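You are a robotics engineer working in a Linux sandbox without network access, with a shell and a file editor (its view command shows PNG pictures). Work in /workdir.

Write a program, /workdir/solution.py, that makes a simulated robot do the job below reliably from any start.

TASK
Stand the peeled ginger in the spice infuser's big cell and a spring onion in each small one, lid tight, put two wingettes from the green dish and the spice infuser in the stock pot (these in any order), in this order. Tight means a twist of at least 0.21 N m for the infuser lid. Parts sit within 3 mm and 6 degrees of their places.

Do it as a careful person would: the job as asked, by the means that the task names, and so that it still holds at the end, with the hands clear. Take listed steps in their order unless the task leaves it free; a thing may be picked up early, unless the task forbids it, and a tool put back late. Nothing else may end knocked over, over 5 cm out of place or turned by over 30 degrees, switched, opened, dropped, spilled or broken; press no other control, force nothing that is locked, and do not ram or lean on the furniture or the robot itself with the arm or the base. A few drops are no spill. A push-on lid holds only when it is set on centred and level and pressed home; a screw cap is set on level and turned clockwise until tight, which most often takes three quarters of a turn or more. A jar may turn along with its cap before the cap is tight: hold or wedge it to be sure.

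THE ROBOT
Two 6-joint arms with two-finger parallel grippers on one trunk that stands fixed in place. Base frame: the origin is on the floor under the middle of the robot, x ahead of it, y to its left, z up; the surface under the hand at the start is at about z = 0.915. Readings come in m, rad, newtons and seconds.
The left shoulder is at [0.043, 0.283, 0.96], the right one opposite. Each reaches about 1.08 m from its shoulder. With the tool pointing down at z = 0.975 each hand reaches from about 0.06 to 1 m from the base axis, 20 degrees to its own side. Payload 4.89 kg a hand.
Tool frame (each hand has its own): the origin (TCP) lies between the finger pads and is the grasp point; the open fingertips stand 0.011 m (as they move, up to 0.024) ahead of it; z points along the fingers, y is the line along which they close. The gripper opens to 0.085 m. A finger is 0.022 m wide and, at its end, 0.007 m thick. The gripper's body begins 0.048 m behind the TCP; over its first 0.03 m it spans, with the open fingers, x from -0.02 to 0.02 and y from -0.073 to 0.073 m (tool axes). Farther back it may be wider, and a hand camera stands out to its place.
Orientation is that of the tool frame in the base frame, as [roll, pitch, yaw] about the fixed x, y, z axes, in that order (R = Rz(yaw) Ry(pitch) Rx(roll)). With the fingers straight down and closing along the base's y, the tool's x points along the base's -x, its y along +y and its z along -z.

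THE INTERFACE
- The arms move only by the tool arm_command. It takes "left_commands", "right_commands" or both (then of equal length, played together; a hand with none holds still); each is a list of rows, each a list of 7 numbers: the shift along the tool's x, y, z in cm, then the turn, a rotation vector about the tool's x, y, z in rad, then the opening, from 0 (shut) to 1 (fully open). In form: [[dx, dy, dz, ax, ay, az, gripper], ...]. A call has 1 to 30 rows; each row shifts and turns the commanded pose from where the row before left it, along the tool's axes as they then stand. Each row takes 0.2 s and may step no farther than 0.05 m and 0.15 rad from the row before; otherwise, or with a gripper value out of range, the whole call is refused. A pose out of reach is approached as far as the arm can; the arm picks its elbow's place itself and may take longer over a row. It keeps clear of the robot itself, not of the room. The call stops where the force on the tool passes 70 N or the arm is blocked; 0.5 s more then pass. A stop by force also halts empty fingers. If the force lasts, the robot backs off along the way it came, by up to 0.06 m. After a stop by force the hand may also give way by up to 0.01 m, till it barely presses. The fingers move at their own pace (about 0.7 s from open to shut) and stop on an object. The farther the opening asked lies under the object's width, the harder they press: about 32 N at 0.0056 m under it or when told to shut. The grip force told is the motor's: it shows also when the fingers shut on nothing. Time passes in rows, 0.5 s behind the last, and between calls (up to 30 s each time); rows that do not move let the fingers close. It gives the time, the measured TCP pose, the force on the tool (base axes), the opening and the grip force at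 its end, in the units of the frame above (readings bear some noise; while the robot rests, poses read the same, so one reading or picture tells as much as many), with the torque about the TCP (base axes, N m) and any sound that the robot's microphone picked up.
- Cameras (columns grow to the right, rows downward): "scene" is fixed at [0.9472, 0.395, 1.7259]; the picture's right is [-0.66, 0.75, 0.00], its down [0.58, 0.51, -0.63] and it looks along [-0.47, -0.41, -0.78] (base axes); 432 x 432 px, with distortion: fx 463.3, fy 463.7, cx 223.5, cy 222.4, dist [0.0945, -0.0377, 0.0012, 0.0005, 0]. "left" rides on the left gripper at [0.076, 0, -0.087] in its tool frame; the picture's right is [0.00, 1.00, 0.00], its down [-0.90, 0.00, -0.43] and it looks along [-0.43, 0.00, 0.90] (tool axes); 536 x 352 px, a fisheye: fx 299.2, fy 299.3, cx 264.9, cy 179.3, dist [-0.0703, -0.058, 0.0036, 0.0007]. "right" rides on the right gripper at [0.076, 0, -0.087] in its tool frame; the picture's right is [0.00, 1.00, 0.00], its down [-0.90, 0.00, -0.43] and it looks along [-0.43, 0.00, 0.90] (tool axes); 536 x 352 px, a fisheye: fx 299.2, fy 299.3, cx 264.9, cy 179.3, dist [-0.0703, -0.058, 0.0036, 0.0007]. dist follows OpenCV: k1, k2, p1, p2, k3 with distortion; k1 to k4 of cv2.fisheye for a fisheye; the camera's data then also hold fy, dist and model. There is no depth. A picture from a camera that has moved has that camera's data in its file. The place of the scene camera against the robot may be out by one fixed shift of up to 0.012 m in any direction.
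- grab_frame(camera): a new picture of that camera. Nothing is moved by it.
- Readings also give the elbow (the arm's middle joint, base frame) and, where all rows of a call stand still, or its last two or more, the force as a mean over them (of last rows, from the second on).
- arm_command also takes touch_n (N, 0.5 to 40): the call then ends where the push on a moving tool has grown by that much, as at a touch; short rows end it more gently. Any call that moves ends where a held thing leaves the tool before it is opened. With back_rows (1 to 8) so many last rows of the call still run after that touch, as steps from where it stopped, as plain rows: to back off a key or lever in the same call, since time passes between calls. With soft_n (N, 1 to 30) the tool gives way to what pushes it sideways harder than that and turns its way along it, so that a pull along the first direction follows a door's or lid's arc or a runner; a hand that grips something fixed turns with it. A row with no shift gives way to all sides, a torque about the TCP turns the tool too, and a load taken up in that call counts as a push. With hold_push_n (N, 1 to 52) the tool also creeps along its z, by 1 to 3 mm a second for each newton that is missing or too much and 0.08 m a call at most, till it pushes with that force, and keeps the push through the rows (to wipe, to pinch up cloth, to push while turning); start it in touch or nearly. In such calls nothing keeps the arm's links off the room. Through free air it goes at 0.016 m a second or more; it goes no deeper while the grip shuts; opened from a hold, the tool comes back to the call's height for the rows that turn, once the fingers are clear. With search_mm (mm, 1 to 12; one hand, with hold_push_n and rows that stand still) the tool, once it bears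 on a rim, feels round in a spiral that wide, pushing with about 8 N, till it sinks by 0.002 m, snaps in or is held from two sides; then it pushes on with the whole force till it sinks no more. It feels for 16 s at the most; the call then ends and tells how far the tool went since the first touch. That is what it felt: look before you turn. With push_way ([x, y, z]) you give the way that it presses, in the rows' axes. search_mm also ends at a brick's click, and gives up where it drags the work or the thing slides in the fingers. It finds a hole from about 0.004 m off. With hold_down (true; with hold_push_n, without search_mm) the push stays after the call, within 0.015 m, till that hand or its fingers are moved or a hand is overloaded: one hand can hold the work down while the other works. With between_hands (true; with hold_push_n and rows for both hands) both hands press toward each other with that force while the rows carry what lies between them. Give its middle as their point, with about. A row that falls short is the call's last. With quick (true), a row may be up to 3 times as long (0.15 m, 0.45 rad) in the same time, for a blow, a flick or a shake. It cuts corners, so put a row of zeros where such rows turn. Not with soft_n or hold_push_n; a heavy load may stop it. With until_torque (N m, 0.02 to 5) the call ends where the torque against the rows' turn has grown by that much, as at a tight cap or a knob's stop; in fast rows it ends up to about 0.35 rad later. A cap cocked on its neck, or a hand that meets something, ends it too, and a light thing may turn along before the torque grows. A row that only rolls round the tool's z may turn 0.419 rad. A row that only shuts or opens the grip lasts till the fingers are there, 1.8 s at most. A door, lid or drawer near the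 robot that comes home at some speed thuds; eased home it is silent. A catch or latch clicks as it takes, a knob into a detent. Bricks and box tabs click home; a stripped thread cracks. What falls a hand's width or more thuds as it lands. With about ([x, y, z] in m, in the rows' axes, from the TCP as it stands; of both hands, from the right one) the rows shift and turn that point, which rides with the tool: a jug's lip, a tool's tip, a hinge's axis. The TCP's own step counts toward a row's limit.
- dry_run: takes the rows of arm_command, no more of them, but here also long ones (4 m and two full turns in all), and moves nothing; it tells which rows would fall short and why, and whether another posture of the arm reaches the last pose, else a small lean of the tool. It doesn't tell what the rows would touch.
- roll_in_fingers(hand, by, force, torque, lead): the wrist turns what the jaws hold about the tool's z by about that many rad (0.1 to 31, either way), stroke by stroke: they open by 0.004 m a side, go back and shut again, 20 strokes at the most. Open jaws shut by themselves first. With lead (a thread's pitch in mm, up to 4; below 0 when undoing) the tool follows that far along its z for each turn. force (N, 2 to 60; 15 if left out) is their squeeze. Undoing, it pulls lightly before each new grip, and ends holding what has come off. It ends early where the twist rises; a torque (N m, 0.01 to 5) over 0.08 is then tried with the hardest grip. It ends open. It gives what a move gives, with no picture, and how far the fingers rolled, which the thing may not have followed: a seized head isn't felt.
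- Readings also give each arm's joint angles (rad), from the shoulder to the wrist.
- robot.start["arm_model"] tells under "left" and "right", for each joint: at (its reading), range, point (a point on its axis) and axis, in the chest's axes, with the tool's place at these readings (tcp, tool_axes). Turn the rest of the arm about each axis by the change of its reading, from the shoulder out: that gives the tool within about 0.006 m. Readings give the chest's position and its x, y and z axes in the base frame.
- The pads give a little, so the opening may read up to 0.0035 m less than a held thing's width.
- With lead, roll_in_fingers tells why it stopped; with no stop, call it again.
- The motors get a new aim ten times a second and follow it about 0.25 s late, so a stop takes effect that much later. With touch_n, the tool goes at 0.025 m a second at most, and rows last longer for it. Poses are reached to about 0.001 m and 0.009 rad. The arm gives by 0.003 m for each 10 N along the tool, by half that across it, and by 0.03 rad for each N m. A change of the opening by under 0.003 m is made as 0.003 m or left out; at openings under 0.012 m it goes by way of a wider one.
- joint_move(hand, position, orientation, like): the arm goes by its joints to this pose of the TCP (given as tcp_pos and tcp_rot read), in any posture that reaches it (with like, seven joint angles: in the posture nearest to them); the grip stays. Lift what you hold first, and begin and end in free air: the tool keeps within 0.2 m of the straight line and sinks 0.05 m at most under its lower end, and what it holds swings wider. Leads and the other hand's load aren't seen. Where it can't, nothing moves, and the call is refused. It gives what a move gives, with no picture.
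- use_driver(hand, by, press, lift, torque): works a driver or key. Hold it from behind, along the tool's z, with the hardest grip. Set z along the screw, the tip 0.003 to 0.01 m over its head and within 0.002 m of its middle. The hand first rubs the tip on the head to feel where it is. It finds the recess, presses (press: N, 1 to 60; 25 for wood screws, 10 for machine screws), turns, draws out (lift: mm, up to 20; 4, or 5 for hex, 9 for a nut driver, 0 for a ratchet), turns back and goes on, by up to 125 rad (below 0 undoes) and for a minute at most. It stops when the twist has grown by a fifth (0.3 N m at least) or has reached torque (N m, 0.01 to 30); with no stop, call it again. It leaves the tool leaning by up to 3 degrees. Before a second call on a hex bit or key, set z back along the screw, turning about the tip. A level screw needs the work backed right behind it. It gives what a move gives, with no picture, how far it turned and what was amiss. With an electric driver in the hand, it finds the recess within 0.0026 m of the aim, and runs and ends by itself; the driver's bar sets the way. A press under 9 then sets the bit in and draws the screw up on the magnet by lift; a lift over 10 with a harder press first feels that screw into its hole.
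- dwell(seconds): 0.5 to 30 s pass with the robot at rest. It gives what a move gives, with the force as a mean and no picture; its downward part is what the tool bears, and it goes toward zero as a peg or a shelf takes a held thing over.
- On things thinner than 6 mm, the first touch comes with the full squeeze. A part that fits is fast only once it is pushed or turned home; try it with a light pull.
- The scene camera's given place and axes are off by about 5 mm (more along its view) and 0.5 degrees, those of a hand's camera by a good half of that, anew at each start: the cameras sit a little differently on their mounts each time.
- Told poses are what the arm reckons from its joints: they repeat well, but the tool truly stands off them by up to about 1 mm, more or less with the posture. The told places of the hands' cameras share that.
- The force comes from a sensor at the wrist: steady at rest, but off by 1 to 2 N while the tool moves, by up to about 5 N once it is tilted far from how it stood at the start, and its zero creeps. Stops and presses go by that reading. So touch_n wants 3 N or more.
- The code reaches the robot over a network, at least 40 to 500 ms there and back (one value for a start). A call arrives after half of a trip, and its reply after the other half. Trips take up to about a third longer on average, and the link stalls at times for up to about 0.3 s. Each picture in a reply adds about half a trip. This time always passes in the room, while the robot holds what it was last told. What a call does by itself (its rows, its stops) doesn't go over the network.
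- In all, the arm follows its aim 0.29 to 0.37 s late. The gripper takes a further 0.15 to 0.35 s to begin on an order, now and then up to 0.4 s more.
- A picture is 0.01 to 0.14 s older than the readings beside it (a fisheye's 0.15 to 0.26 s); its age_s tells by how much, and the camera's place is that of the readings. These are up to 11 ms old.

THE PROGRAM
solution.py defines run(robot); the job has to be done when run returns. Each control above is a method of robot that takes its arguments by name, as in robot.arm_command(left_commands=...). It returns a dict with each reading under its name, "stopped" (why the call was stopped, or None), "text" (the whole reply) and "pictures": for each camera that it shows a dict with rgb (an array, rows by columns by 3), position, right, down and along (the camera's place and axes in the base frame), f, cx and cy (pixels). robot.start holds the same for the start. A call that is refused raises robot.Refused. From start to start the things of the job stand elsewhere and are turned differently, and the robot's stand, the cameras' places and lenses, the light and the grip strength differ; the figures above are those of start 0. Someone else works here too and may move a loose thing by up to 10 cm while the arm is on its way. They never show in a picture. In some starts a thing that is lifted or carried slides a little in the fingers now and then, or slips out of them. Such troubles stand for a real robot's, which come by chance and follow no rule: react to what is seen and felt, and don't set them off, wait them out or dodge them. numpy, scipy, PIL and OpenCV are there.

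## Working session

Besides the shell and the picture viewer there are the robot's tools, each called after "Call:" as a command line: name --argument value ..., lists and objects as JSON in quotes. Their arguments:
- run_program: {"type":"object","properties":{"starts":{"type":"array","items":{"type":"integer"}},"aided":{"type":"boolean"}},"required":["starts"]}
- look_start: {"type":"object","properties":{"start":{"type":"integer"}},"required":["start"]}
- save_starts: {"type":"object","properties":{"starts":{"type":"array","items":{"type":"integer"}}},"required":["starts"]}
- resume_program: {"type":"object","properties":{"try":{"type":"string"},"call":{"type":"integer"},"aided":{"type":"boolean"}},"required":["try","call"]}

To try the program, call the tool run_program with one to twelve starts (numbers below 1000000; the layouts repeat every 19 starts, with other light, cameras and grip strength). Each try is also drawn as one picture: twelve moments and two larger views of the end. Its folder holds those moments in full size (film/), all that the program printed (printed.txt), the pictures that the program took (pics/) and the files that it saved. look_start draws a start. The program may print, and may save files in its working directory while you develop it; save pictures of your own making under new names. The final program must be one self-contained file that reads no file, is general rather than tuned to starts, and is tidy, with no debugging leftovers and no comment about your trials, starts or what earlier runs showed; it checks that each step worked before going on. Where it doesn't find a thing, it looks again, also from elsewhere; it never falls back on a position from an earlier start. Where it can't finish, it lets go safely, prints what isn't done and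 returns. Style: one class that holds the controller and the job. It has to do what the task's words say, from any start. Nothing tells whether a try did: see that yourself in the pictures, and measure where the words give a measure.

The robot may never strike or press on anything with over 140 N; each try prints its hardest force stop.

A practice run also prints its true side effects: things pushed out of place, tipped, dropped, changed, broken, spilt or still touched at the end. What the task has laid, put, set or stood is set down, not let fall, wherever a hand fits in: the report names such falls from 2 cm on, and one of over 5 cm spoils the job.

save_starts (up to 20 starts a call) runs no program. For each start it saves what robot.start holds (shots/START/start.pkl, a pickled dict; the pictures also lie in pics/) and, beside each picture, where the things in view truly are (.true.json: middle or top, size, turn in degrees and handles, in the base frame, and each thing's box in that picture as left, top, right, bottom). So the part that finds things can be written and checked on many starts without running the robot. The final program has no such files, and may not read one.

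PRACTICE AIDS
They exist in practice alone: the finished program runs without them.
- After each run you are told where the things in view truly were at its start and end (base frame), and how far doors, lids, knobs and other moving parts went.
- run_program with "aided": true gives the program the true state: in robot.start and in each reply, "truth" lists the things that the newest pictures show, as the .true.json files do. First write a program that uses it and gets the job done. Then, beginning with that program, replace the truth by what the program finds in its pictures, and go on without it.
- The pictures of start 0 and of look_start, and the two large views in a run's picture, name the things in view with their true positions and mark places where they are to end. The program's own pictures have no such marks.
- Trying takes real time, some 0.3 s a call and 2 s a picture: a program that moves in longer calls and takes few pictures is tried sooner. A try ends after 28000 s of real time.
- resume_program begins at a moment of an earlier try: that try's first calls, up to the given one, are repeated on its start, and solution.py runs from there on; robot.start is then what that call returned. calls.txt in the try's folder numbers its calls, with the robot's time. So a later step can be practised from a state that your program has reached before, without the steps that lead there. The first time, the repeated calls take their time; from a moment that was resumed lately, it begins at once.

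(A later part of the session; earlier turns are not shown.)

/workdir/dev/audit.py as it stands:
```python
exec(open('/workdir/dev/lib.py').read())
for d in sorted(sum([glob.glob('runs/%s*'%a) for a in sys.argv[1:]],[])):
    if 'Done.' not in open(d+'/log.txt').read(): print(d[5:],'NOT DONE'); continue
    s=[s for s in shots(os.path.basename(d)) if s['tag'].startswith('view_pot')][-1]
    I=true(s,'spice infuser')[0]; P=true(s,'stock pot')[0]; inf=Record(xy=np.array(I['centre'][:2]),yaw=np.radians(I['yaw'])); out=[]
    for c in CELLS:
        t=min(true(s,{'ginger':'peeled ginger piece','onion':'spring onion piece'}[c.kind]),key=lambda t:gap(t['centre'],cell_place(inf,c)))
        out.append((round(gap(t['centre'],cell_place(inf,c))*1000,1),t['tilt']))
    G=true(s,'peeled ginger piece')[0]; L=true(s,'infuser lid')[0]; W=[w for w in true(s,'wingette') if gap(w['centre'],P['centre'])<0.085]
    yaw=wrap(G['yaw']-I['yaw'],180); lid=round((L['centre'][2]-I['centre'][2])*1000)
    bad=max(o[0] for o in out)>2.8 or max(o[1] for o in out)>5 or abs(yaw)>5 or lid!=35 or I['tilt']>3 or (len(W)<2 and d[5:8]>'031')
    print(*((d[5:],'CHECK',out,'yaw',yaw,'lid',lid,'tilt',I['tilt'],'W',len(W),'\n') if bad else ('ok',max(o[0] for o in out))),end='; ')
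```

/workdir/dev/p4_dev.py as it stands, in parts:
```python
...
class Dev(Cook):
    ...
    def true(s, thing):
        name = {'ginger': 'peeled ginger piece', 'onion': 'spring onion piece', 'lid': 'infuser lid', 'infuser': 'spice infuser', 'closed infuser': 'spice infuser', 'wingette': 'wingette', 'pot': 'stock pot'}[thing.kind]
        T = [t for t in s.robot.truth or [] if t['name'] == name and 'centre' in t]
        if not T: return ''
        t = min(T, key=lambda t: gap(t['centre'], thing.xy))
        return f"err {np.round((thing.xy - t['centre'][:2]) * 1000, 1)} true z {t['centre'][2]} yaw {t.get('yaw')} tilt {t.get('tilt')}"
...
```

```bash
cd /workdir && sed -n 900,1260p solution.py
```

```text
    def park(self, hand):
        if np.linalg.norm(self.aim[hand].position - PARKED[hand]) > 0.01:
            self.go(hand, PARKED[hand], tool_axes(0.0))

    def azimuth(self, hand, xy):
        return posture(hand, at(xy, CRUISE), tool_axes(0.0)).azimuth

    def choose(self, hand, options, ignore=None):
        """The best of the options; it should need little turning and not have failed before."""
        for option in options:
            option.cost += 0.1 * np.linalg.norm(option.axes - self.aim[hand].axes)
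            option.cost += 3 * sum(np.allclose(option.axes, other.axes, atol=0.4)
                                   for other in self.failed
                                   if gap(option.positions[0], other.positions[0]) < 0.025)
        return best_option(hand, options, [thing for thing in self.things if thing is not ignore])

    # ------------------------------------------------------------ looking

    def ground(self, xy):
        if inset(self.board, xy) > 0:
            return BOARD
        return DISH_FLOOR if inset(self.dish, xy) > 0 else COUNTER

    def known(self, kind):
        return next((thing for thing in self.things if thing.kind == kind), None)

    def note(self, thing):
        """Remember where a thing is, in place of what was known of it."""
        reach = 0.022 if thing.kind in (*PIECES, 'wingette') else np.inf
        self.things = [thing] + [other for other in self.things
                                 if other.kind != thing.kind or gap(other.xy, thing.xy) > reach]
        return thing

    def forget(self, thing):
        self.note(thing)
        del self.things[0]

    def look(self, camera):
        """Take a picture once the arms have come to rest."""
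        self.reading = self.robot.dwell(seconds=0.5)
        picture = self.robot.grab_frame(camera=camera)['pictures'][camera]
        tool = self.tool(camera) if camera in HANDS else None
        return make_view(picture, self.tuning[camera], tool)

    def balance(self, camera, view, middle, half):
        """Set the camera's white balance by the counter, in this view and from now on."""
        cast = find_cast(view, grid(middle, COUNTER, half, half / 25))
        self.tuning[camera].cast += cast
        view.warm, view.tint = view.warm - cast[0], view.tint - cast[1]

    def look_at(self, hand, target, distance, turn=0.0):
        """View a point from above, from as near to that distance and direction as the arm can."""
        options = []
        wanted = yaw_and_lean(self.aim[hand].axes)[0] + turn
        back = at(heading(self.azimuth(hand, target)), 0)
        for yaw, lean, short in product(all_round(12), (0.26, 0.5, 0.0), (0.0, 0.05, 0.1, 0.2)):
            axes = tool_axes(yaw, -lean * heading(yaw))
            position = target - axes @ (HAND_CAMERA + np.array([-0.26, 0, 0.97]) * distance)
            cost = 30 * short + 3 * abs(lean - 0.26) + 0.3 * abs(wrap(yaw - wanted))
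            options.append(Record(positions=[position - short * back], axes=axes,
                                  balls=hand_balls(WIDE_OPEN), cost=cost))
        option = self.choose(hand, options)
        if option is None:
            raise RuntimeError('a place to look from is out of reach')
        self.park(OTHER[hand])
        self.aim[hand].opening = WIDE_OPEN
        self.go(hand, option.positions[0], option.axes)
        return self.look(hand)

    def believable(self, thing, view):
        """Whether a find is neither a part of another known thing nor meat from beyond the pot."""
        if any(hides(other, view, thing.xy) for other in self.things
               if other.kind in ('pot', 'canister', 'infuser')):
            return False
        if thing.kind == 'wingette':
            return gap(thing.xy, self.dish.xy) < gap(self.known('pot').xy, self.dish.xy)
        return inset(self.dish, thing.xy) < -0.008

    def on_infuser(self, view, kind):
        """The things of that kind that the view shows lying across the open infuser."""
        infuser = self.known('infuser')
        if infuser is None or kind not in (*PIECES, 'lid'):
            return []
        if kind == 'lid':
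            found = [find_lid(view, infuser.xy, infuser.radius, RIM, steel=0.88)]
        else:
            found = [piece for piece in find_pieces(view, kind, lambda xy: RIM) if piece.tilt > 1]
        return [thing for thing in found if thing and outside(infuser, thing.xy) < 0]

    def spot(self, view, kind, near, half):
        """Note the things of that kind round a place in the view, and return the nearest."""
        if kind in PIECES:
            found = [piece for piece in find_pieces(view, kind, self.ground)
                     if gap(piece.xy, near) < half + 0.08 and self.believable(piece, view)]
        elif kind == 'wingette':
            found = [wingette for wingette in find_wingettes(view, near, half, self.ground)
                     if self.believable(wingette, view)]
        elif kind == 'infuser':
            found = [find_infuser(view, near, half)]
        elif kind == 'lid':
            found = [find_lid(view, near, half, self.ground(near))]
        else:
            lid = find_lid(view, near, half, LID_TIGHT)
            found = [lid and make_thing(kind, at(lid.xy, COUNTER), np.eye(3))]
        found = [self.note(thing) for thing in found[::-1] + self.on_infuser(view, kind) if thing]
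        return min((thing for thing in found if gap(thing.xy, near) < 1.5 * half),
                   key=lambda thing: gap(thing.xy, near), default=None)

    def seek(self, hand, kind, *likely):
        """Look for a thing at the likely places, then all over the work area from two sides."""
        places = [*likely, self.board.xy, self.bench, self.dish.xy,
                  (self.bench + self.known('pot').xy) / 2, self.bench + [0, 0.2],
                  (self.board.xy + self.known('pot').xy) / 2]
        for (distance, turn), place in product([(0.26, 0.0), (0.3, 1.6)], places):
            view = self.look_at(hand, at(place, BOARD), distance, turn)
            thing = self.spot(view, kind, place, 0.13)
            if thing:
                return thing
        raise RuntimeError(f'the {kind} is not to be seen')

    def view_board(self):
        """Find the board and the dish from high above, and return that view."""
        likely = [slab.xy for slab in (self.board, self.dish) if slab]
        for middle in [*likely, WORK_AREA, *spots(WORK_AREA, 0.12, 0.12)]:
            view = self.look_at('left', at(middle, COUNTER), 0.4)
            self.balance('left', view, middle, 0.25)
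            board, dish = find_slab(view, 'board'), find_slab(view, 'dish') or self.dish
            if board and dish:
                self.board, self.dish = board, dish
                return view
        raise RuntimeError('the board or the dish is not to be seen')

    def view_pot(self):
        """Find the pot from high above. Returns that view and the pot."""
        places = [thing.xy for thing in self.things if thing.kind == 'pot']
        places += [self.board.xy + aside for aside in product((0.12, 0, 0.24), (-0.38, -0.26))]
        for turn, place in product((0.0, 1.0), places):
            for _ in range(2):
                view = self.look_at('right', at(place, POT_FLOOR), 0.41, turn)
                pot = find_pot(view, place, 0.12)
                if pot is None:
                    break
                if gap(pot.xy, place) < 0.04:
                    return view, self.note(pot)
                place = pot.xy
        raise RuntimeError('the pot is not to be seen')

    def survey(self):
        """Find the board, the dish, the pot, what stands round them, and room to work in."""
        self.park('right')
        scene = self.look('scene')
        self.balance('scene', scene, WORK_AREA, 0.25)
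        self.board, self.dish = find_slab(scene, 'board'), find_slab(scene, 'dish')
        views = [scene, self.view_board()]
        self.things = list(filter(None, [find_pot(scene, self.board.xy + [0.1, -0.35], 0.25),
                                         find_canister(views, self.dish.xy)]))
        self.rings = ring_places(views, self.board.xy, 0.3, RIM, 0.022, 0.029, 0.0015)[:4]
        _, pot = self.view_pot()
        self.bench = np.array([min(pot.xy[0] - 0.31, self.board.xy[0] - 0.18), 0.0])

    def calibrate(self, hand):
        """Find how the hand's camera sits on its mount, from views of the bare counter."""
        self.park(OTHER[hand])
        views, azimuth = [], self.azimuth(hand, self.bench)
        self.aim[hand].opening = WIDE_OPEN
        for x, y, z, yaw, lean in [(0.0, 0.08, 0.16, 0.7, 0.0), (-0.02, -0.08, 0.15, 0.7, -0.3),
                                   (0.04, 0.0, 0.12, -0.9, 0.2), (-0.02, 0.0, 0.125, -2.4, 0.0),
                                   (0.0, 0.05, 0.13, -1.6, 0.0), (0.03, -0.04, 0.14, 0.0, 0.0)]:
            self.go(hand, at(self.bench + [x, y], COUNTER + z),
                    tool_axes(azimuth + yaw, lean * heading(azimuth + yaw)))
            views.append(self.look(hand))
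            mount = find_mount(views, self.bench) if len(views) >= 4 else None
            if mount is not None:
                self.tuning[hand].mount += mount
                break
        self.balance(hand, views[0], self.bench, 0.1)

    def check_cameras(self):
        self.calibrate('right')
        self.calibrate('left')

    def take_stock(self):
        """See anew where the small things on and round the board are."""
        view = self.look_at('left', at(self.board.xy, BOARD), 0.26)
        for kind in (*PIECES, 'lid'):
            self.things = [thing for thing in self.things
                           if thing.kind != kind or gap(thing.xy, self.board.xy) > 0.13]
            self.spot(view, kind, self.board.xy, 0.13)

    # ------------------------------------------------------------ gripping

    def balls(self, hand):
        if self.load[hand]:
            return loaded_balls(self.load[hand])
        return hand_balls(max(self.aim[hand].opening, self.tool(hand).opening))

    def set_fingers(self, hand, opening):
        self.aim[hand].opening = opening
        self.move(hand)

    def holds(self, hand, width):
        squeeze = self.reading[f'{hand}_grasp_force']
        return squeeze > 2 and abs(self.tool(hand).opening - width) < 0.007

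    def check_load(self, hand):
        load = self.load[hand]
        if load and not self.holds(hand, load.width):
            raise RuntimeError(f'the {load.kind} slipped out of the fingers')

    def grip(self, hand, width, gently=False):
        for opening in 0.9 * width - np.array([0.002, 0.0055]) if gently else (0.0, 0.0):
            self.set_fingers(hand, opening)
            if self.holds(hand, width) and self.reading[f'{hand}_grasp_force'] > 6:
                return
        raise RuntimeError('the fingers did not get a hold')

    def let_go(self, hand, by=0.012):
        opening = min(self.tool(hand).opening + by, WIDE_OPEN)
        self.load[hand] = None
        for _ in range(3):
            self.set_fingers(hand, opening)
            if self.tool(hand).opening > opening - 0.004:
                return

    def plan_grasp(self, hand, thing, cost=None):
        options = grasps(thing)
        for option in options if cost else ():
            option.cost += cost(option)
        return self.choose(hand, options, ignore=thing)

    def pick(self, hand, thing, cost=None):
        """Look at the thing from close by until it is where it was expected, then grip it."""
        self.park(OTHER[hand])
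        settled = False
        for _ in range(6):
            grasp = self.plan_grasp(hand, thing, cost)
            if grasp is None:
                self.things.sort(key=lambda other: other is thing)
                raise RuntimeError(f'the {hand} hand cannot get at the {thing.kind}')
            position, lookout = grasp.positions
            self.aim[hand].opening = grasp.opening
            if settled and np.allclose(grasp.axes, self.aim[hand].axes, atol=0.2):
                break
            self.go(hand, lookout, grasp.axes)
            self.forget(thing)
            seen = self.spot(self.look(hand), thing.kind, thing.xy, 0.025)
            settled = seen is not None and gap(seen.xy, thing.xy) < 0.008
            thing = seen or self.seek(hand, thing.kind, thing.xy)
        else:
            raise RuntimeError(f'the {thing.kind} does not stay in one place')
        short = self.lower(hand, position, grasp.axes)
        if short > 0.005:
            self.failed.append(grasp)
            raise RuntimeError(f'the fingers met something on their way to the {thing.kind}')
        if self.reading['stopped']:
            self.rise(hand, 0.002)
        self.grip(hand, grasp.width, gently=thing.kind in (*PIECES, 'wingette'))
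        self.forget(thing)
        position[2] = self.tool(hand).position[2]
        self.load[hand] = load_of(grasp)
        return self.load[hand]

    def resting_places(self, kind):
        """Where a thing may be set down: meat on the board, all else on the counter before it."""
        if kind == 'wingette':
            return [xy for xy in spots(self.board.xy, 0.06, 0.02) if inset(self.board, xy) > 0.042]
        places = [self.bench + [x, y] for x in (0, -0.03, 0.03) for y in np.arange(-4, 9) * 0.03]
        return [xy for xy in places if inset(self.board, xy) < -0.05]

    def set_down(self, hand, cost=lambda yaw: 0.0):
        """Stand the load on a free place and let go; one that is held crosswise is laid down."""
        self.park(OTHER[hand])
        load, options = self.load[hand], []
        lying = abs(load.axes[2, 2]) < 0.3
        yaws = [np.pi / 2] if lying else wrap(all_round(16))
        for xy, yaw in product(self.resting_places(load.kind), yaws):
            foot = at(xy, self.ground(xy) + lying * SHAPES[load.kind].radii[0])
            pose = turned(UP * yaw) @ turned([0, lying * np.pi / 2, 0])
            position, axes = placing(load, foot, pose)
            crowd = sum(max(0.075 - outside(thing, xy), 0) for thing in self.things)
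            detour = gap(xy, self.bench) + 2 * max(self.bench[1] - xy[1], 0)
            options.append(Record(positions=[position, position + UP * 0.05], axes=axes, foot=foot,
                                  balls=self.balls(hand),
                                  cost=10 * detour + 100 * crowd + cost(yaw)))
        option = self.choose(hand, options)
        if option is None:
            raise RuntimeError(f'there is no room for the {load.kind}')
        position = option.positions[0]
        self.go(hand, position + UP * 0.022, option.axes)
        short = self.lower(hand, position - UP * 0.006, option.axes, touch=3, careful=0.018)
        self.check_load(hand)
        if short > 0.022:
            self.failed.append(option)
            raise RuntimeError(f'the {load.kind} does not get down to the surface')
        self.let_go(hand, 0.016)
        self.rise(hand, 0.04)
        return self.note(make_thing(load.kind, option.foot, option.axes @ load.axes))

    def seat(self, hand, position, axes, depth):
        """Lower the load into a fit of that depth; where it lands on an edge, feel round."""
        for shift in np.vstack([np.zeros(3), circle(0.0014, count=6)[[0, 3, 1, 4, 2, 5]],
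                                circle(0.0028, count=4)]):
            self.move(hand, (at(position + shift, self.aim[hand].position[2]), axes, 0.005),
                      (position + shift + UP * max(depth - 0.01, 0), axes, 0.0015),
                      (position + shift, axes, 0.004), touch_n=3)
            self.check_load(hand)
            short = self.tool(hand).position[2] - position[2]
            if short < 0.45 * depth:
                return
            self.rise(hand, 0.004)
            if short > depth + 0.003:
                break
        raise RuntimeError(f'the {self.load[hand].kind} does not go into its place')

    # ------------------------------------------------------------ filling the infuser

    def shift_infuser(self, infuser):
        """Stand the infuser on the free counter, where both hands can get at it."""
        azimuth = self.azimuth('left', self.bench)

        def unturnable(grasp):
            roll = wrap(yaw_and_lean(grasp.axes)[0] - grasp.thing.yaw - azimuth)
            return max(abs(roll) - 2.6, 0)

        self.pick('left', infuser, unturnable)
        self.set_down('left', cost=abs)

    def bring_infuser(self):
        self.take_stock()
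        self.shift_infuser(self.seek('left', 'infuser', *self.rings))

    def clear_infuser(self):
        """Take off what has fallen on the infuser, and move it away from what lies close by."""
        infuser = self.known('infuser') or self.seek('left', 'infuser', self.bench)
        for thing in [thing for thing in self.things if thing is not infuser]:
            if outside(infuser, thing.xy) < 0:
                self.pick('left', thing)
                self.set_down('left')
        if any(outside(thing, infuser.xy) < 0.06 for thing in self.things if thing is not infuser):
            self.shift_infuser(infuser)

    def view_infuser(self):
        """A close view of the open infuser, and its pose."""
        self.clear_infuser()
        for _ in range(3):
            infuser = self.known('infuser')
            yaw = self.azimuth('left', infuser.xy) + 0.6
            self.aim['left'].opening = WIDE_OPEN
            self.go('left', at(infuser.xy + 0.05 * heading(yaw), RIM + 0.05), tool_axes(yaw))
            view = self.look('left')
            seen = self.spot(view, 'infuser', infuser.xy, 0.02)
            if seen:
                return view, seen
            self.seek('left', 'infuser', infuser.xy)
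        raise RuntimeError('the infuser does not stay in one place')

    def hold_beside(self, infuser, axes):
        """Hold the load beside the infuser. Returns a view of both, and the infuser as seen."""
        foot = self.load['left'].foot
        self.go('left', at(infuser.xy, RIM + 0.012) - axes @ (foot + [0.061, 0, 0]), axes)
        view = self.look('left')
```

```bash
cd /workdir && sed -n 1260,1590p solution.py
```

```text
        view = self.look('left')
        seen = self.spot(view, 'infuser', infuser.xy, 0.02)
        if seen is None or gap(seen.xy, infuser.xy) > 0.005:
            raise RuntimeError('the infuser is not where it was')
        return view, seen

    def fill(self, infuser, cell):
        """Fetch a piece and stand it in the cell."""
        piece = self.known(cell.kind) or self.seek('left', cell.kind)
        azimuth = self.azimuth('left', infuser.xy)

        def unturnable(grasp):
            roll = wrap(yaw_and_lean(grasp.axes)[0] - grasp.thing.yaw + infuser.yaw - azimuth)
            return 5.0 * (cell.kind == 'ginger' and grasp.thing.tilt < 1 and abs(roll) > 2.7)

        for _ in range(4):
            load = self.pick('left', piece, unturnable)
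            if load.axes[2, 2] < -0.999:
                break
            piece = self.set_down('left')
        else:
            raise RuntimeError(f'the {cell.kind} cannot be gripped upright')
        if cell.kind == 'onion':
            load.axes = tool_axes(cell.bearing).T
        view, seen = self.hold_beside(infuser, infuser.axes @ load.axes.T)
        foot = find_foot(view, load)
        if foot is None:
            raise RuntimeError(f'the {cell.kind} does not sit right in the fingers')
        load.foot, seen.yaw = foot, infuser.yaw
        position, axes = placing(load, at(cell_place(seen, cell), RIM), infuser.axes)
        deepest = at(position, RIM + 0.002 + fingertip(load.width))
        self.seat('left', deepest, axes, position[2] - deepest[2])
        self.let_go('left')
        self.rise('left', 0.02)

    def straighten(self, infuser, shift, turn):
        """Press the shut fingertips lightly on the ginger, and wriggle it along and round."""
        start = at(infuser.xy - 0.01 * heading(infuser.yaw) - shift / 2, DIVIDERS + fingertip(0))
        azimuth = self.azimuth('left', infuser.xy)
        yaw = azimuth + wrap(infuser.yaw + np.pi / 2 - turn / 2 - azimuth, np.pi)
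        self.set_fingers('left', 0.0)
        self.go('left', start + UP * 0.015, tool_axes(yaw))
        self.lower('left', start - UP * 0.004, tool_axes(yaw), touch=3)
        start[2] = self.aim['left'].position[2]
        self.play('left', [(start + at(shift, 0) * done,
                            tool_axes(yaw + turn * done + 0.1 * np.sin(6 * np.pi * done)))
                           for done in np.linspace(0, 1, 25)], hold_push_n=3)
        self.rise('left', 0.02)

    def fill_infuser(self):
        """Fill the cells, and see that the ginger, which has the most play, stands true."""
        for tries in range(len(CELLS) + 6):
            view, infuser = self.view_infuser()
            pieces = [cell_content(view, infuser, cell) for cell in CELLS]
            if None in pieces:
                self.fill(infuser, CELLS[pieces.index(None)])
                continue
            shift, turn = cell_place(infuser, CELLS[0]) - pieces[0].xy, -pieces[0].turn
            if np.hypot(*shift) < 0.0016 and abs(turn) < 0.06 or tries > len(CELLS) + 3:
                return infuser
            self.straighten(infuser, shift, turn)
        raise RuntimeError('a cell is still empty')

    # ------------------------------------------------------------ closing it

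    def twist(self, by, step, **options):
        """Turn the left hand about its own axis, clockwise as seen from above."""
        aim = self.aim['left']
        angles = np.linspace(0, by, int(abs(by) / step) + 2)[1:]
        poses = [(aim.position, aim.axes @ turned(UP * angle)) for angle in angles]
        self.play('left', poses, **options)

    def turn_lid_over(self):
        """The left hand holds the lid on edge by its skirt; the right takes it by the knob."""
        middle, axes = at(self.bench, CRUISE + 0.06), tool_axes(-np.pi / 2, (0, -np.pi / 4))
        head = self.load['left'].foot + self.load['left'].axes[:, 2] * SHAPES['lid'].height
        self.go('left', middle - axes @ head, axes)
        grasp = grasp_of(make_thing('lid', np.zeros(3), np.eye(3)), np.pi / 2, (0, -np.pi / 4))
        on_edge, aside = turned([np.pi / 2, 0, 0]), [0, -0.08, 0]
        position, axes = middle + on_edge @ grasp.positions[0], on_edge @ grasp.axes
        self.aim['right'].opening = grasp.width + 0.012
        self.go('right', position + aside, axes)
        try:
            self.move('right', (position, axes, 0.004), touch_n=3)
            self.grip('right', grasp.width)
            self.load['right'] = load_of(grasp)
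            self.let_go('left')
        finally:
            self.move('right', (position + aside, axes, 0.012))
        return self.set_down('right', cost=lambda yaw: np.pi - abs(yaw))

    def note_closed(self, infuser):
        self.things = [thing for thing in self.things if thing.kind not in ('lid', 'infuser')]
        self.note(make_thing('closed infuser', infuser.foot, np.eye(3)))

    def put_lid_on(self):
        """Set the lid on the infuser and run it down the thread by its knob."""
        lid, infuser = self.known('lid'), self.known('infuser')
        if lid and infuser and gap(lid.xy, infuser.xy) < 0.003:
            self.note_closed(infuser)
        if self.known('closed infuser'):
            return
        infuser = self.fill_infuser()
        load = self.pick('left', self.known('lid') or self.seek('left', 'lid'))
        if load.width > LID_RADIUS:
            load = self.pick('left', self.turn_lid_over())
        elif -LID_RADIUS - 0.005 < inset(self.board, self.aim['left'].position) < 0.8 * LID_RADIUS:
            load = self.pick('left', self.set_down('left'))
        axes = tool_axes(self.azimuth('left', infuser.xy) + 2.6)
        view, infuser = self.hold_beside(infuser, axes)
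        foot = view.tool.position + view.tool.axes @ load.foot
        lid = find_lid(view, foot, 0.006, foot[2])
        if lid is None or gap(lid.xy, foot) > 0.0028:
            raise RuntimeError('the lid does not sit right in the fingers')
        load.foot = (lid.foot - view.tool.position) @ view.tool.axes
        self.seat('left', at(infuser.xy, LID_LOOSE - 0.001) - axes @ load.foot, axes, 0.007)
        self.load['left'] = None
        self.note_closed(infuser)
        self.twist(5.2, 0.25, hold_push_n=10, until_torque=0.25)
        self.rise('left', 10 * ARM_GIVE)
        self.let_go('left')
        self.twist(-5.2, 0.3)
        self.grip('left', 2 * KNOB_RADIUS)
        self.twist(4.4, 0.25, hold_push_n=12, until_torque=0.25)
        self.rise('left', 12 * ARM_GIVE)
        self.let_go('left')
        self.rise('left', 0.04)

    def view_closed(self, closed, yaw):
        """Where the closed infuser stands, seen from close above; None if it has gone."""
        self.aim['left'].opening = WIDE_OPEN
        self.go('left', at(closed.xy + 0.01 * heading(yaw), closed.top + 0.055), tool_axes(yaw))
        return self.spot(self.look('left'), closed.kind, closed.xy, 0.02)

    def twist_home(self, closed, yaw):
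        """Turn the lid by its skirt, stroke by stroke, until it bears the twist."""
        closed = self.view_closed(closed, yaw)
        if closed is None:
            raise RuntimeError('the lid is not where it should be')
        axes = self.aim['left'].axes
        for _ in range(14):
            if self.lower('left', at(closed.xy, LID_TIGHT + 0.0195), axes, touch=6) > 0.003:
                raise RuntimeError('the left hand met something beside the lid')
            idle = self.reading['left_moment'][2]
            self.grip('left', 2 * LID_RADIUS)
            self.twist(0.7, 0.04, until_torque=TIGHT)
            self.twist(0.1, 0.03)
            borne = self.reading['left_moment'][2] - idle
            if borne > TIGHT:
                print(f'The lid bears a twist of {borne:.2f} N m.')
                return
            self.let_go('left', 0.02)
        raise RuntimeError('the lid does not come tight')

    def tighten(self):
        """Hold the infuser from the side with the right hand while the left twists the lid."""
        closed = self.known('closed infuser') or self.seek('left', 'closed infuser', self.bench)
        closed = (self.view_closed(closed, -np.pi / 2)
                  or self.view_closed(self.seek('left', closed.kind, closed.xy), -np.pi / 2))
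        if closed is None:
            raise RuntimeError('the infuser does not stay in one place')
        if gap(closed.xy, self.bench) > 0.045:
            self.pick('left', closed)
            closed = self.set_down('left')
        self.go('left', at(closed.xy + [0, 0.16], CRUISE + 0.05), tool_axes(-np.pi / 2))
        azimuth = 0.0
        for _ in range(20):
            axes = tool_axes(azimuth - np.pi / 2, 1.31 * heading(azimuth + np.pi / 2))
            position = at(closed.xy, COUNTER + 0.033) - 0.005 * axes[:, 2]
            azimuth = posture('right', position, axes).azimuth
        upright = position + [-0.03, -0.15, 0.16], tool_axes(azimuth - np.pi / 2)
        self.aim['right'].opening = WIDE_OPEN
        self.go('right', *upright)
        try:
            self.go('right', position + UP * 0.085, axes)
            if self.lower('right', position, axes, touch=7) > 0.003:
                raise RuntimeError('the right hand met something beside the infuser')
            self.grip('right', 2 * SHAPES['infuser'].radii[0])
            self.twist_home(closed, azimuth - np.pi / 2 + 0.4)
        finally:
            self.let_go('left', 0.02)
            self.rise('left', 0.07)
            self.let_go('right', WIDE_OPEN)
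            self.park('left')
            self.rise('right', 0.1)
            self.go('right', *upright)

    # ------------------------------------------------------------ the pot

    def lower_into_pot(self, option, low_enough):
        """Go down from over the rim until the load rests. Returns its height over the floor."""
        bottom, hover, *_ = option.positions
        if not self.move('right', (hover, option.axes, 0.005), touch_n=6):
            return np.inf
        self.lower('right', bottom - UP * 0.005, option.axes, careful=0.06)
        nestle = np.vstack([circle(0.002, count=10), circle(0.004, count=12), np.zeros((4, 3))])
        for _ in range(2):
            if self.tool('right').position[2] > bottom[2] + low_enough:
                middle = at(bottom, self.aim['right'].position[2])
                self.play('right', [(middle + shift, option.axes) for shift in nestle],
                          hold_push_n=5)
        self.check_load('right')
        return self.tool('right').position[2] - bottom[2]

    def put_in_pot(self, heap, ways, limits):
        """Let go of the load where it rests low in the pot; each try has its limit of height."""
        load, pot, standing = self.load['right'], self.known('pot'), self.known('closed infuser')
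        tried = []
        for limit in limits:
            options = [pot_options(pot, load, axes, heap, standing, tried) for axes in ways]
            option = self.choose('right', list(chain(*options)))
            if option is None:
                break
            _, hover, *_, top = option.positions
            self.go('right', top, option.axes)
            seen = find_pot(self.look('right'), pot.xy, 0.12)
            if seen and gap(seen.xy, pot.xy) > 0.015:
                raise RuntimeError('the pot has been moved')
            try:
                if self.lower_into_pot(option, limits[0] - 0.007) < limit:
                    self.let_go('right')
                    self.in_pot.append(load.kind)
                    return option.xy
            finally:
                self.move('right', *[(place, option.axes, 0.012) for place in (hover, top)
                                     if place[2] > self.aim['right'].position[2]])
            tried.append(option.xy)
        raise RuntimeError(f'there is no room for the {load.kind} in the pot')

    def stow_infuser(self):
        """Stand the infuser on the pot's floor, where the least meat lies."""
        if 'closed infuser' in self.in_pot:
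            return
        view, pot = self.view_pot()
        heap, model = heap_in_pot(view, pot), make_thing('closed infuser', np.zeros(3), np.eye(3))
        options = [pot_options(pot, load_of(grasp), grasp.axes, heap) for grasp in grasps(model)]
        best = self.choose('right', list(chain(*options)))
        if best is None:
            raise RuntimeError('the pot is out of reach')

        def unlike_best(grasp):
            rolls = [posture('right', way.positions[0], way.axes).roll for way in (grasp, best)]
            return 1000 * abs(grasp.axes - best.axes)[2, 0] + np.ptp(rolls)

        closed = self.known(model.kind) or self.seek('right', model.kind, self.bench)
        load = self.pick('right', closed, unlike_best)
        ways = [turned(UP * yaw) @ load.axes.T for yaw in all_round(24)]
        xy = self.put_in_pot(heap, ways, (0.011, 0.011, 0.011, 0.018, 0.03))
        self.note(make_thing(model.kind, at(xy, POT_FLOOR), np.eye(3)))

    def check_pot(self):
        """See whether and where the infuser stands in the pot. Returns the heap of meat."""
        view, pot = self.view_pot()
        lid = find_lid(view, pot.xy, 0.09, LID_TIGHT + POT_FLOOR - COUNTER)
        if lid:
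            self.note(make_thing('closed infuser', at(lid.xy, POT_FLOOR), np.eye(3)))
        else:
            print('The infuser is in the pot, but is not seen to stand upright.')
        return heap_in_pot(view, pot)

    def stow_wingettes(self):
        """Lay two wingettes in the pot; the left hand passes them on by way of the board."""
        heap = self.check_pot()
        while self.in_pot.count('wingette') < 2:
            wingette = self.known('wingette') or self.seek('left', 'wingette', self.dish.xy)
            if inset(self.dish, wingette.xy) > 0 or not self.plan_grasp('right', wingette):
                self.pick('left', wingette)
                azimuth = self.azimuth('right', self.board.xy)
                wingette = self.set_down('left', cost=lambda yaw: abs(wrap(yaw - azimuth, np.pi)))
            self.pick('right', wingette)
            ways = [tool_axes(*way) for way in product(all_round(18), spots((0, 0), 0.36, 0.18))]
            self.put_in_pot(heap, ways, (0.033, 0.037, 0.041, 0.045, 0.049))
            heap = self.check_pot()

    # ------------------------------------------------------------ the whole job

    def free_hands(self):
        """Set down what is still held, or see where it has fallen, and draw both hands back."""
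        for hand in HANDS:
            load, position = self.load[hand], self.tool(hand).position
            if load and self.holds(hand, load.width):
                self.rise(hand, 0.02)
                self.set_down(hand)
            elif load or position[2] < CRUISE:
                self.let_go(hand, 0.016)
                self.rise(hand, max(CRUISE - position[2], 0))
                if load:
                    self.trace(hand, load.kind, position[:2])
            self.park(hand)

    def trace(self, hand, kind, xy):
        """Look for what slipped out of the fingers there; if it fell in the pot, it stays."""
        view = self.look_at(hand, at(xy, COUNTER), 0.26)
        if not self.spot(view, kind, xy, 0.1) and gap(xy, self.known('pot').xy) < POT_OUTSIDE:
            self.in_pot.append(kind)

    def attempt(self, step):
        """Do a step, after a failure with free hands and a fresh look. Tells if it worked."""
        for failures in range(12):
            try:
                if failures:
                    self.free_hands()
                if failures in (3, 6, 9) and self.bench is not None:
                    self.view_board()
                    self.take_stock()
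                step()
                return True
            except (RuntimeError, ValueError, self.robot.Refused) as trouble:
                print(f'Trouble: {trouble}.')
        return False

    def run(self):
        steps = [('finding the things', self.survey),
                 ('checking the cameras', self.check_cameras),
                 ('bringing the infuser', self.bring_infuser),
                 ('filling the infuser', self.fill_infuser),
                 ('putting the lid on', self.put_lid_on),
                 ('tightening the lid', self.tighten),
                 ('putting the infuser in the pot', self.stow_infuser),
                 ('putting the wingettes in the pot', self.stow_wingettes)]
        while steps and self.attempt(steps[0][1]):
            del steps[0]
        self.attempt(self.free_hands)
        print('Not done: ' + ', '.join(name for name, _ in steps) if steps else 'Done.')


def run(robot):
    Cook(robot).run()
```

```bash
cd /workdir && cp solution.py dev/final_040.py && python3 - <<'E'
s=open('dev/audit.py').read()
s=s.replace("if s['tag'].startswith('view_pot')][-1]","if s['tag'].startswith('view_pot') and true(s,'spice infuser') and true(s,'peeled ginger piece') and true(s,'infuser lid')][-1]")
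open('dev/audit.py','w').write(s)
E
timeout 500 python3 dev/audit.py 029 031 032 2>&1 | tail -20
```

```text
ok 1.7; ok 1.9; 029_start135 CHECK [(108.7, 0), (85.6, 0), (74.5, 0), (82.1, 0)] yaw 13.0 lid -8 tilt 0 W 0 
; ok 1.0; ok 1.6; ok 2.5; ok 1.3; 029_start142 NOT DONE
ok 2.2; 029_start145 NOT DONE
ok 2.0; ok 1.8; ok 1.6; ok 1.3; ok 1.5; ok 1.4; ok 1.8; ok 1.0; ok 2.1; ok 1.9; ok 1.6; ok 1.6; ok 2.0; ok 2.2; 032_start171 NOT DONE
ok 1.6; ok 1.1; 032_start175 CHECK [(1.4, 180), (1.0, 0), (0.7, 0), (1.1, 0)] yaw 1.0 lid 35 tilt 0 W 2 
; 032_start176 CHECK [(0.6, 0), (1.3, 0), (1.4, 0), (0.7, 180)] yaw 2.0 lid 35 tilt 0 W 2 
; ok 1.1; ok 1.0; ok 2.2; ok 1.1; ok 1.7; ok 1.7; 032_start188 CHECK [(0.5, 180), (0.6, 0), (2.3, 0), (0.1, 0)] yaw 0.0 lid 35 tilt 0 W 2 
; 
```

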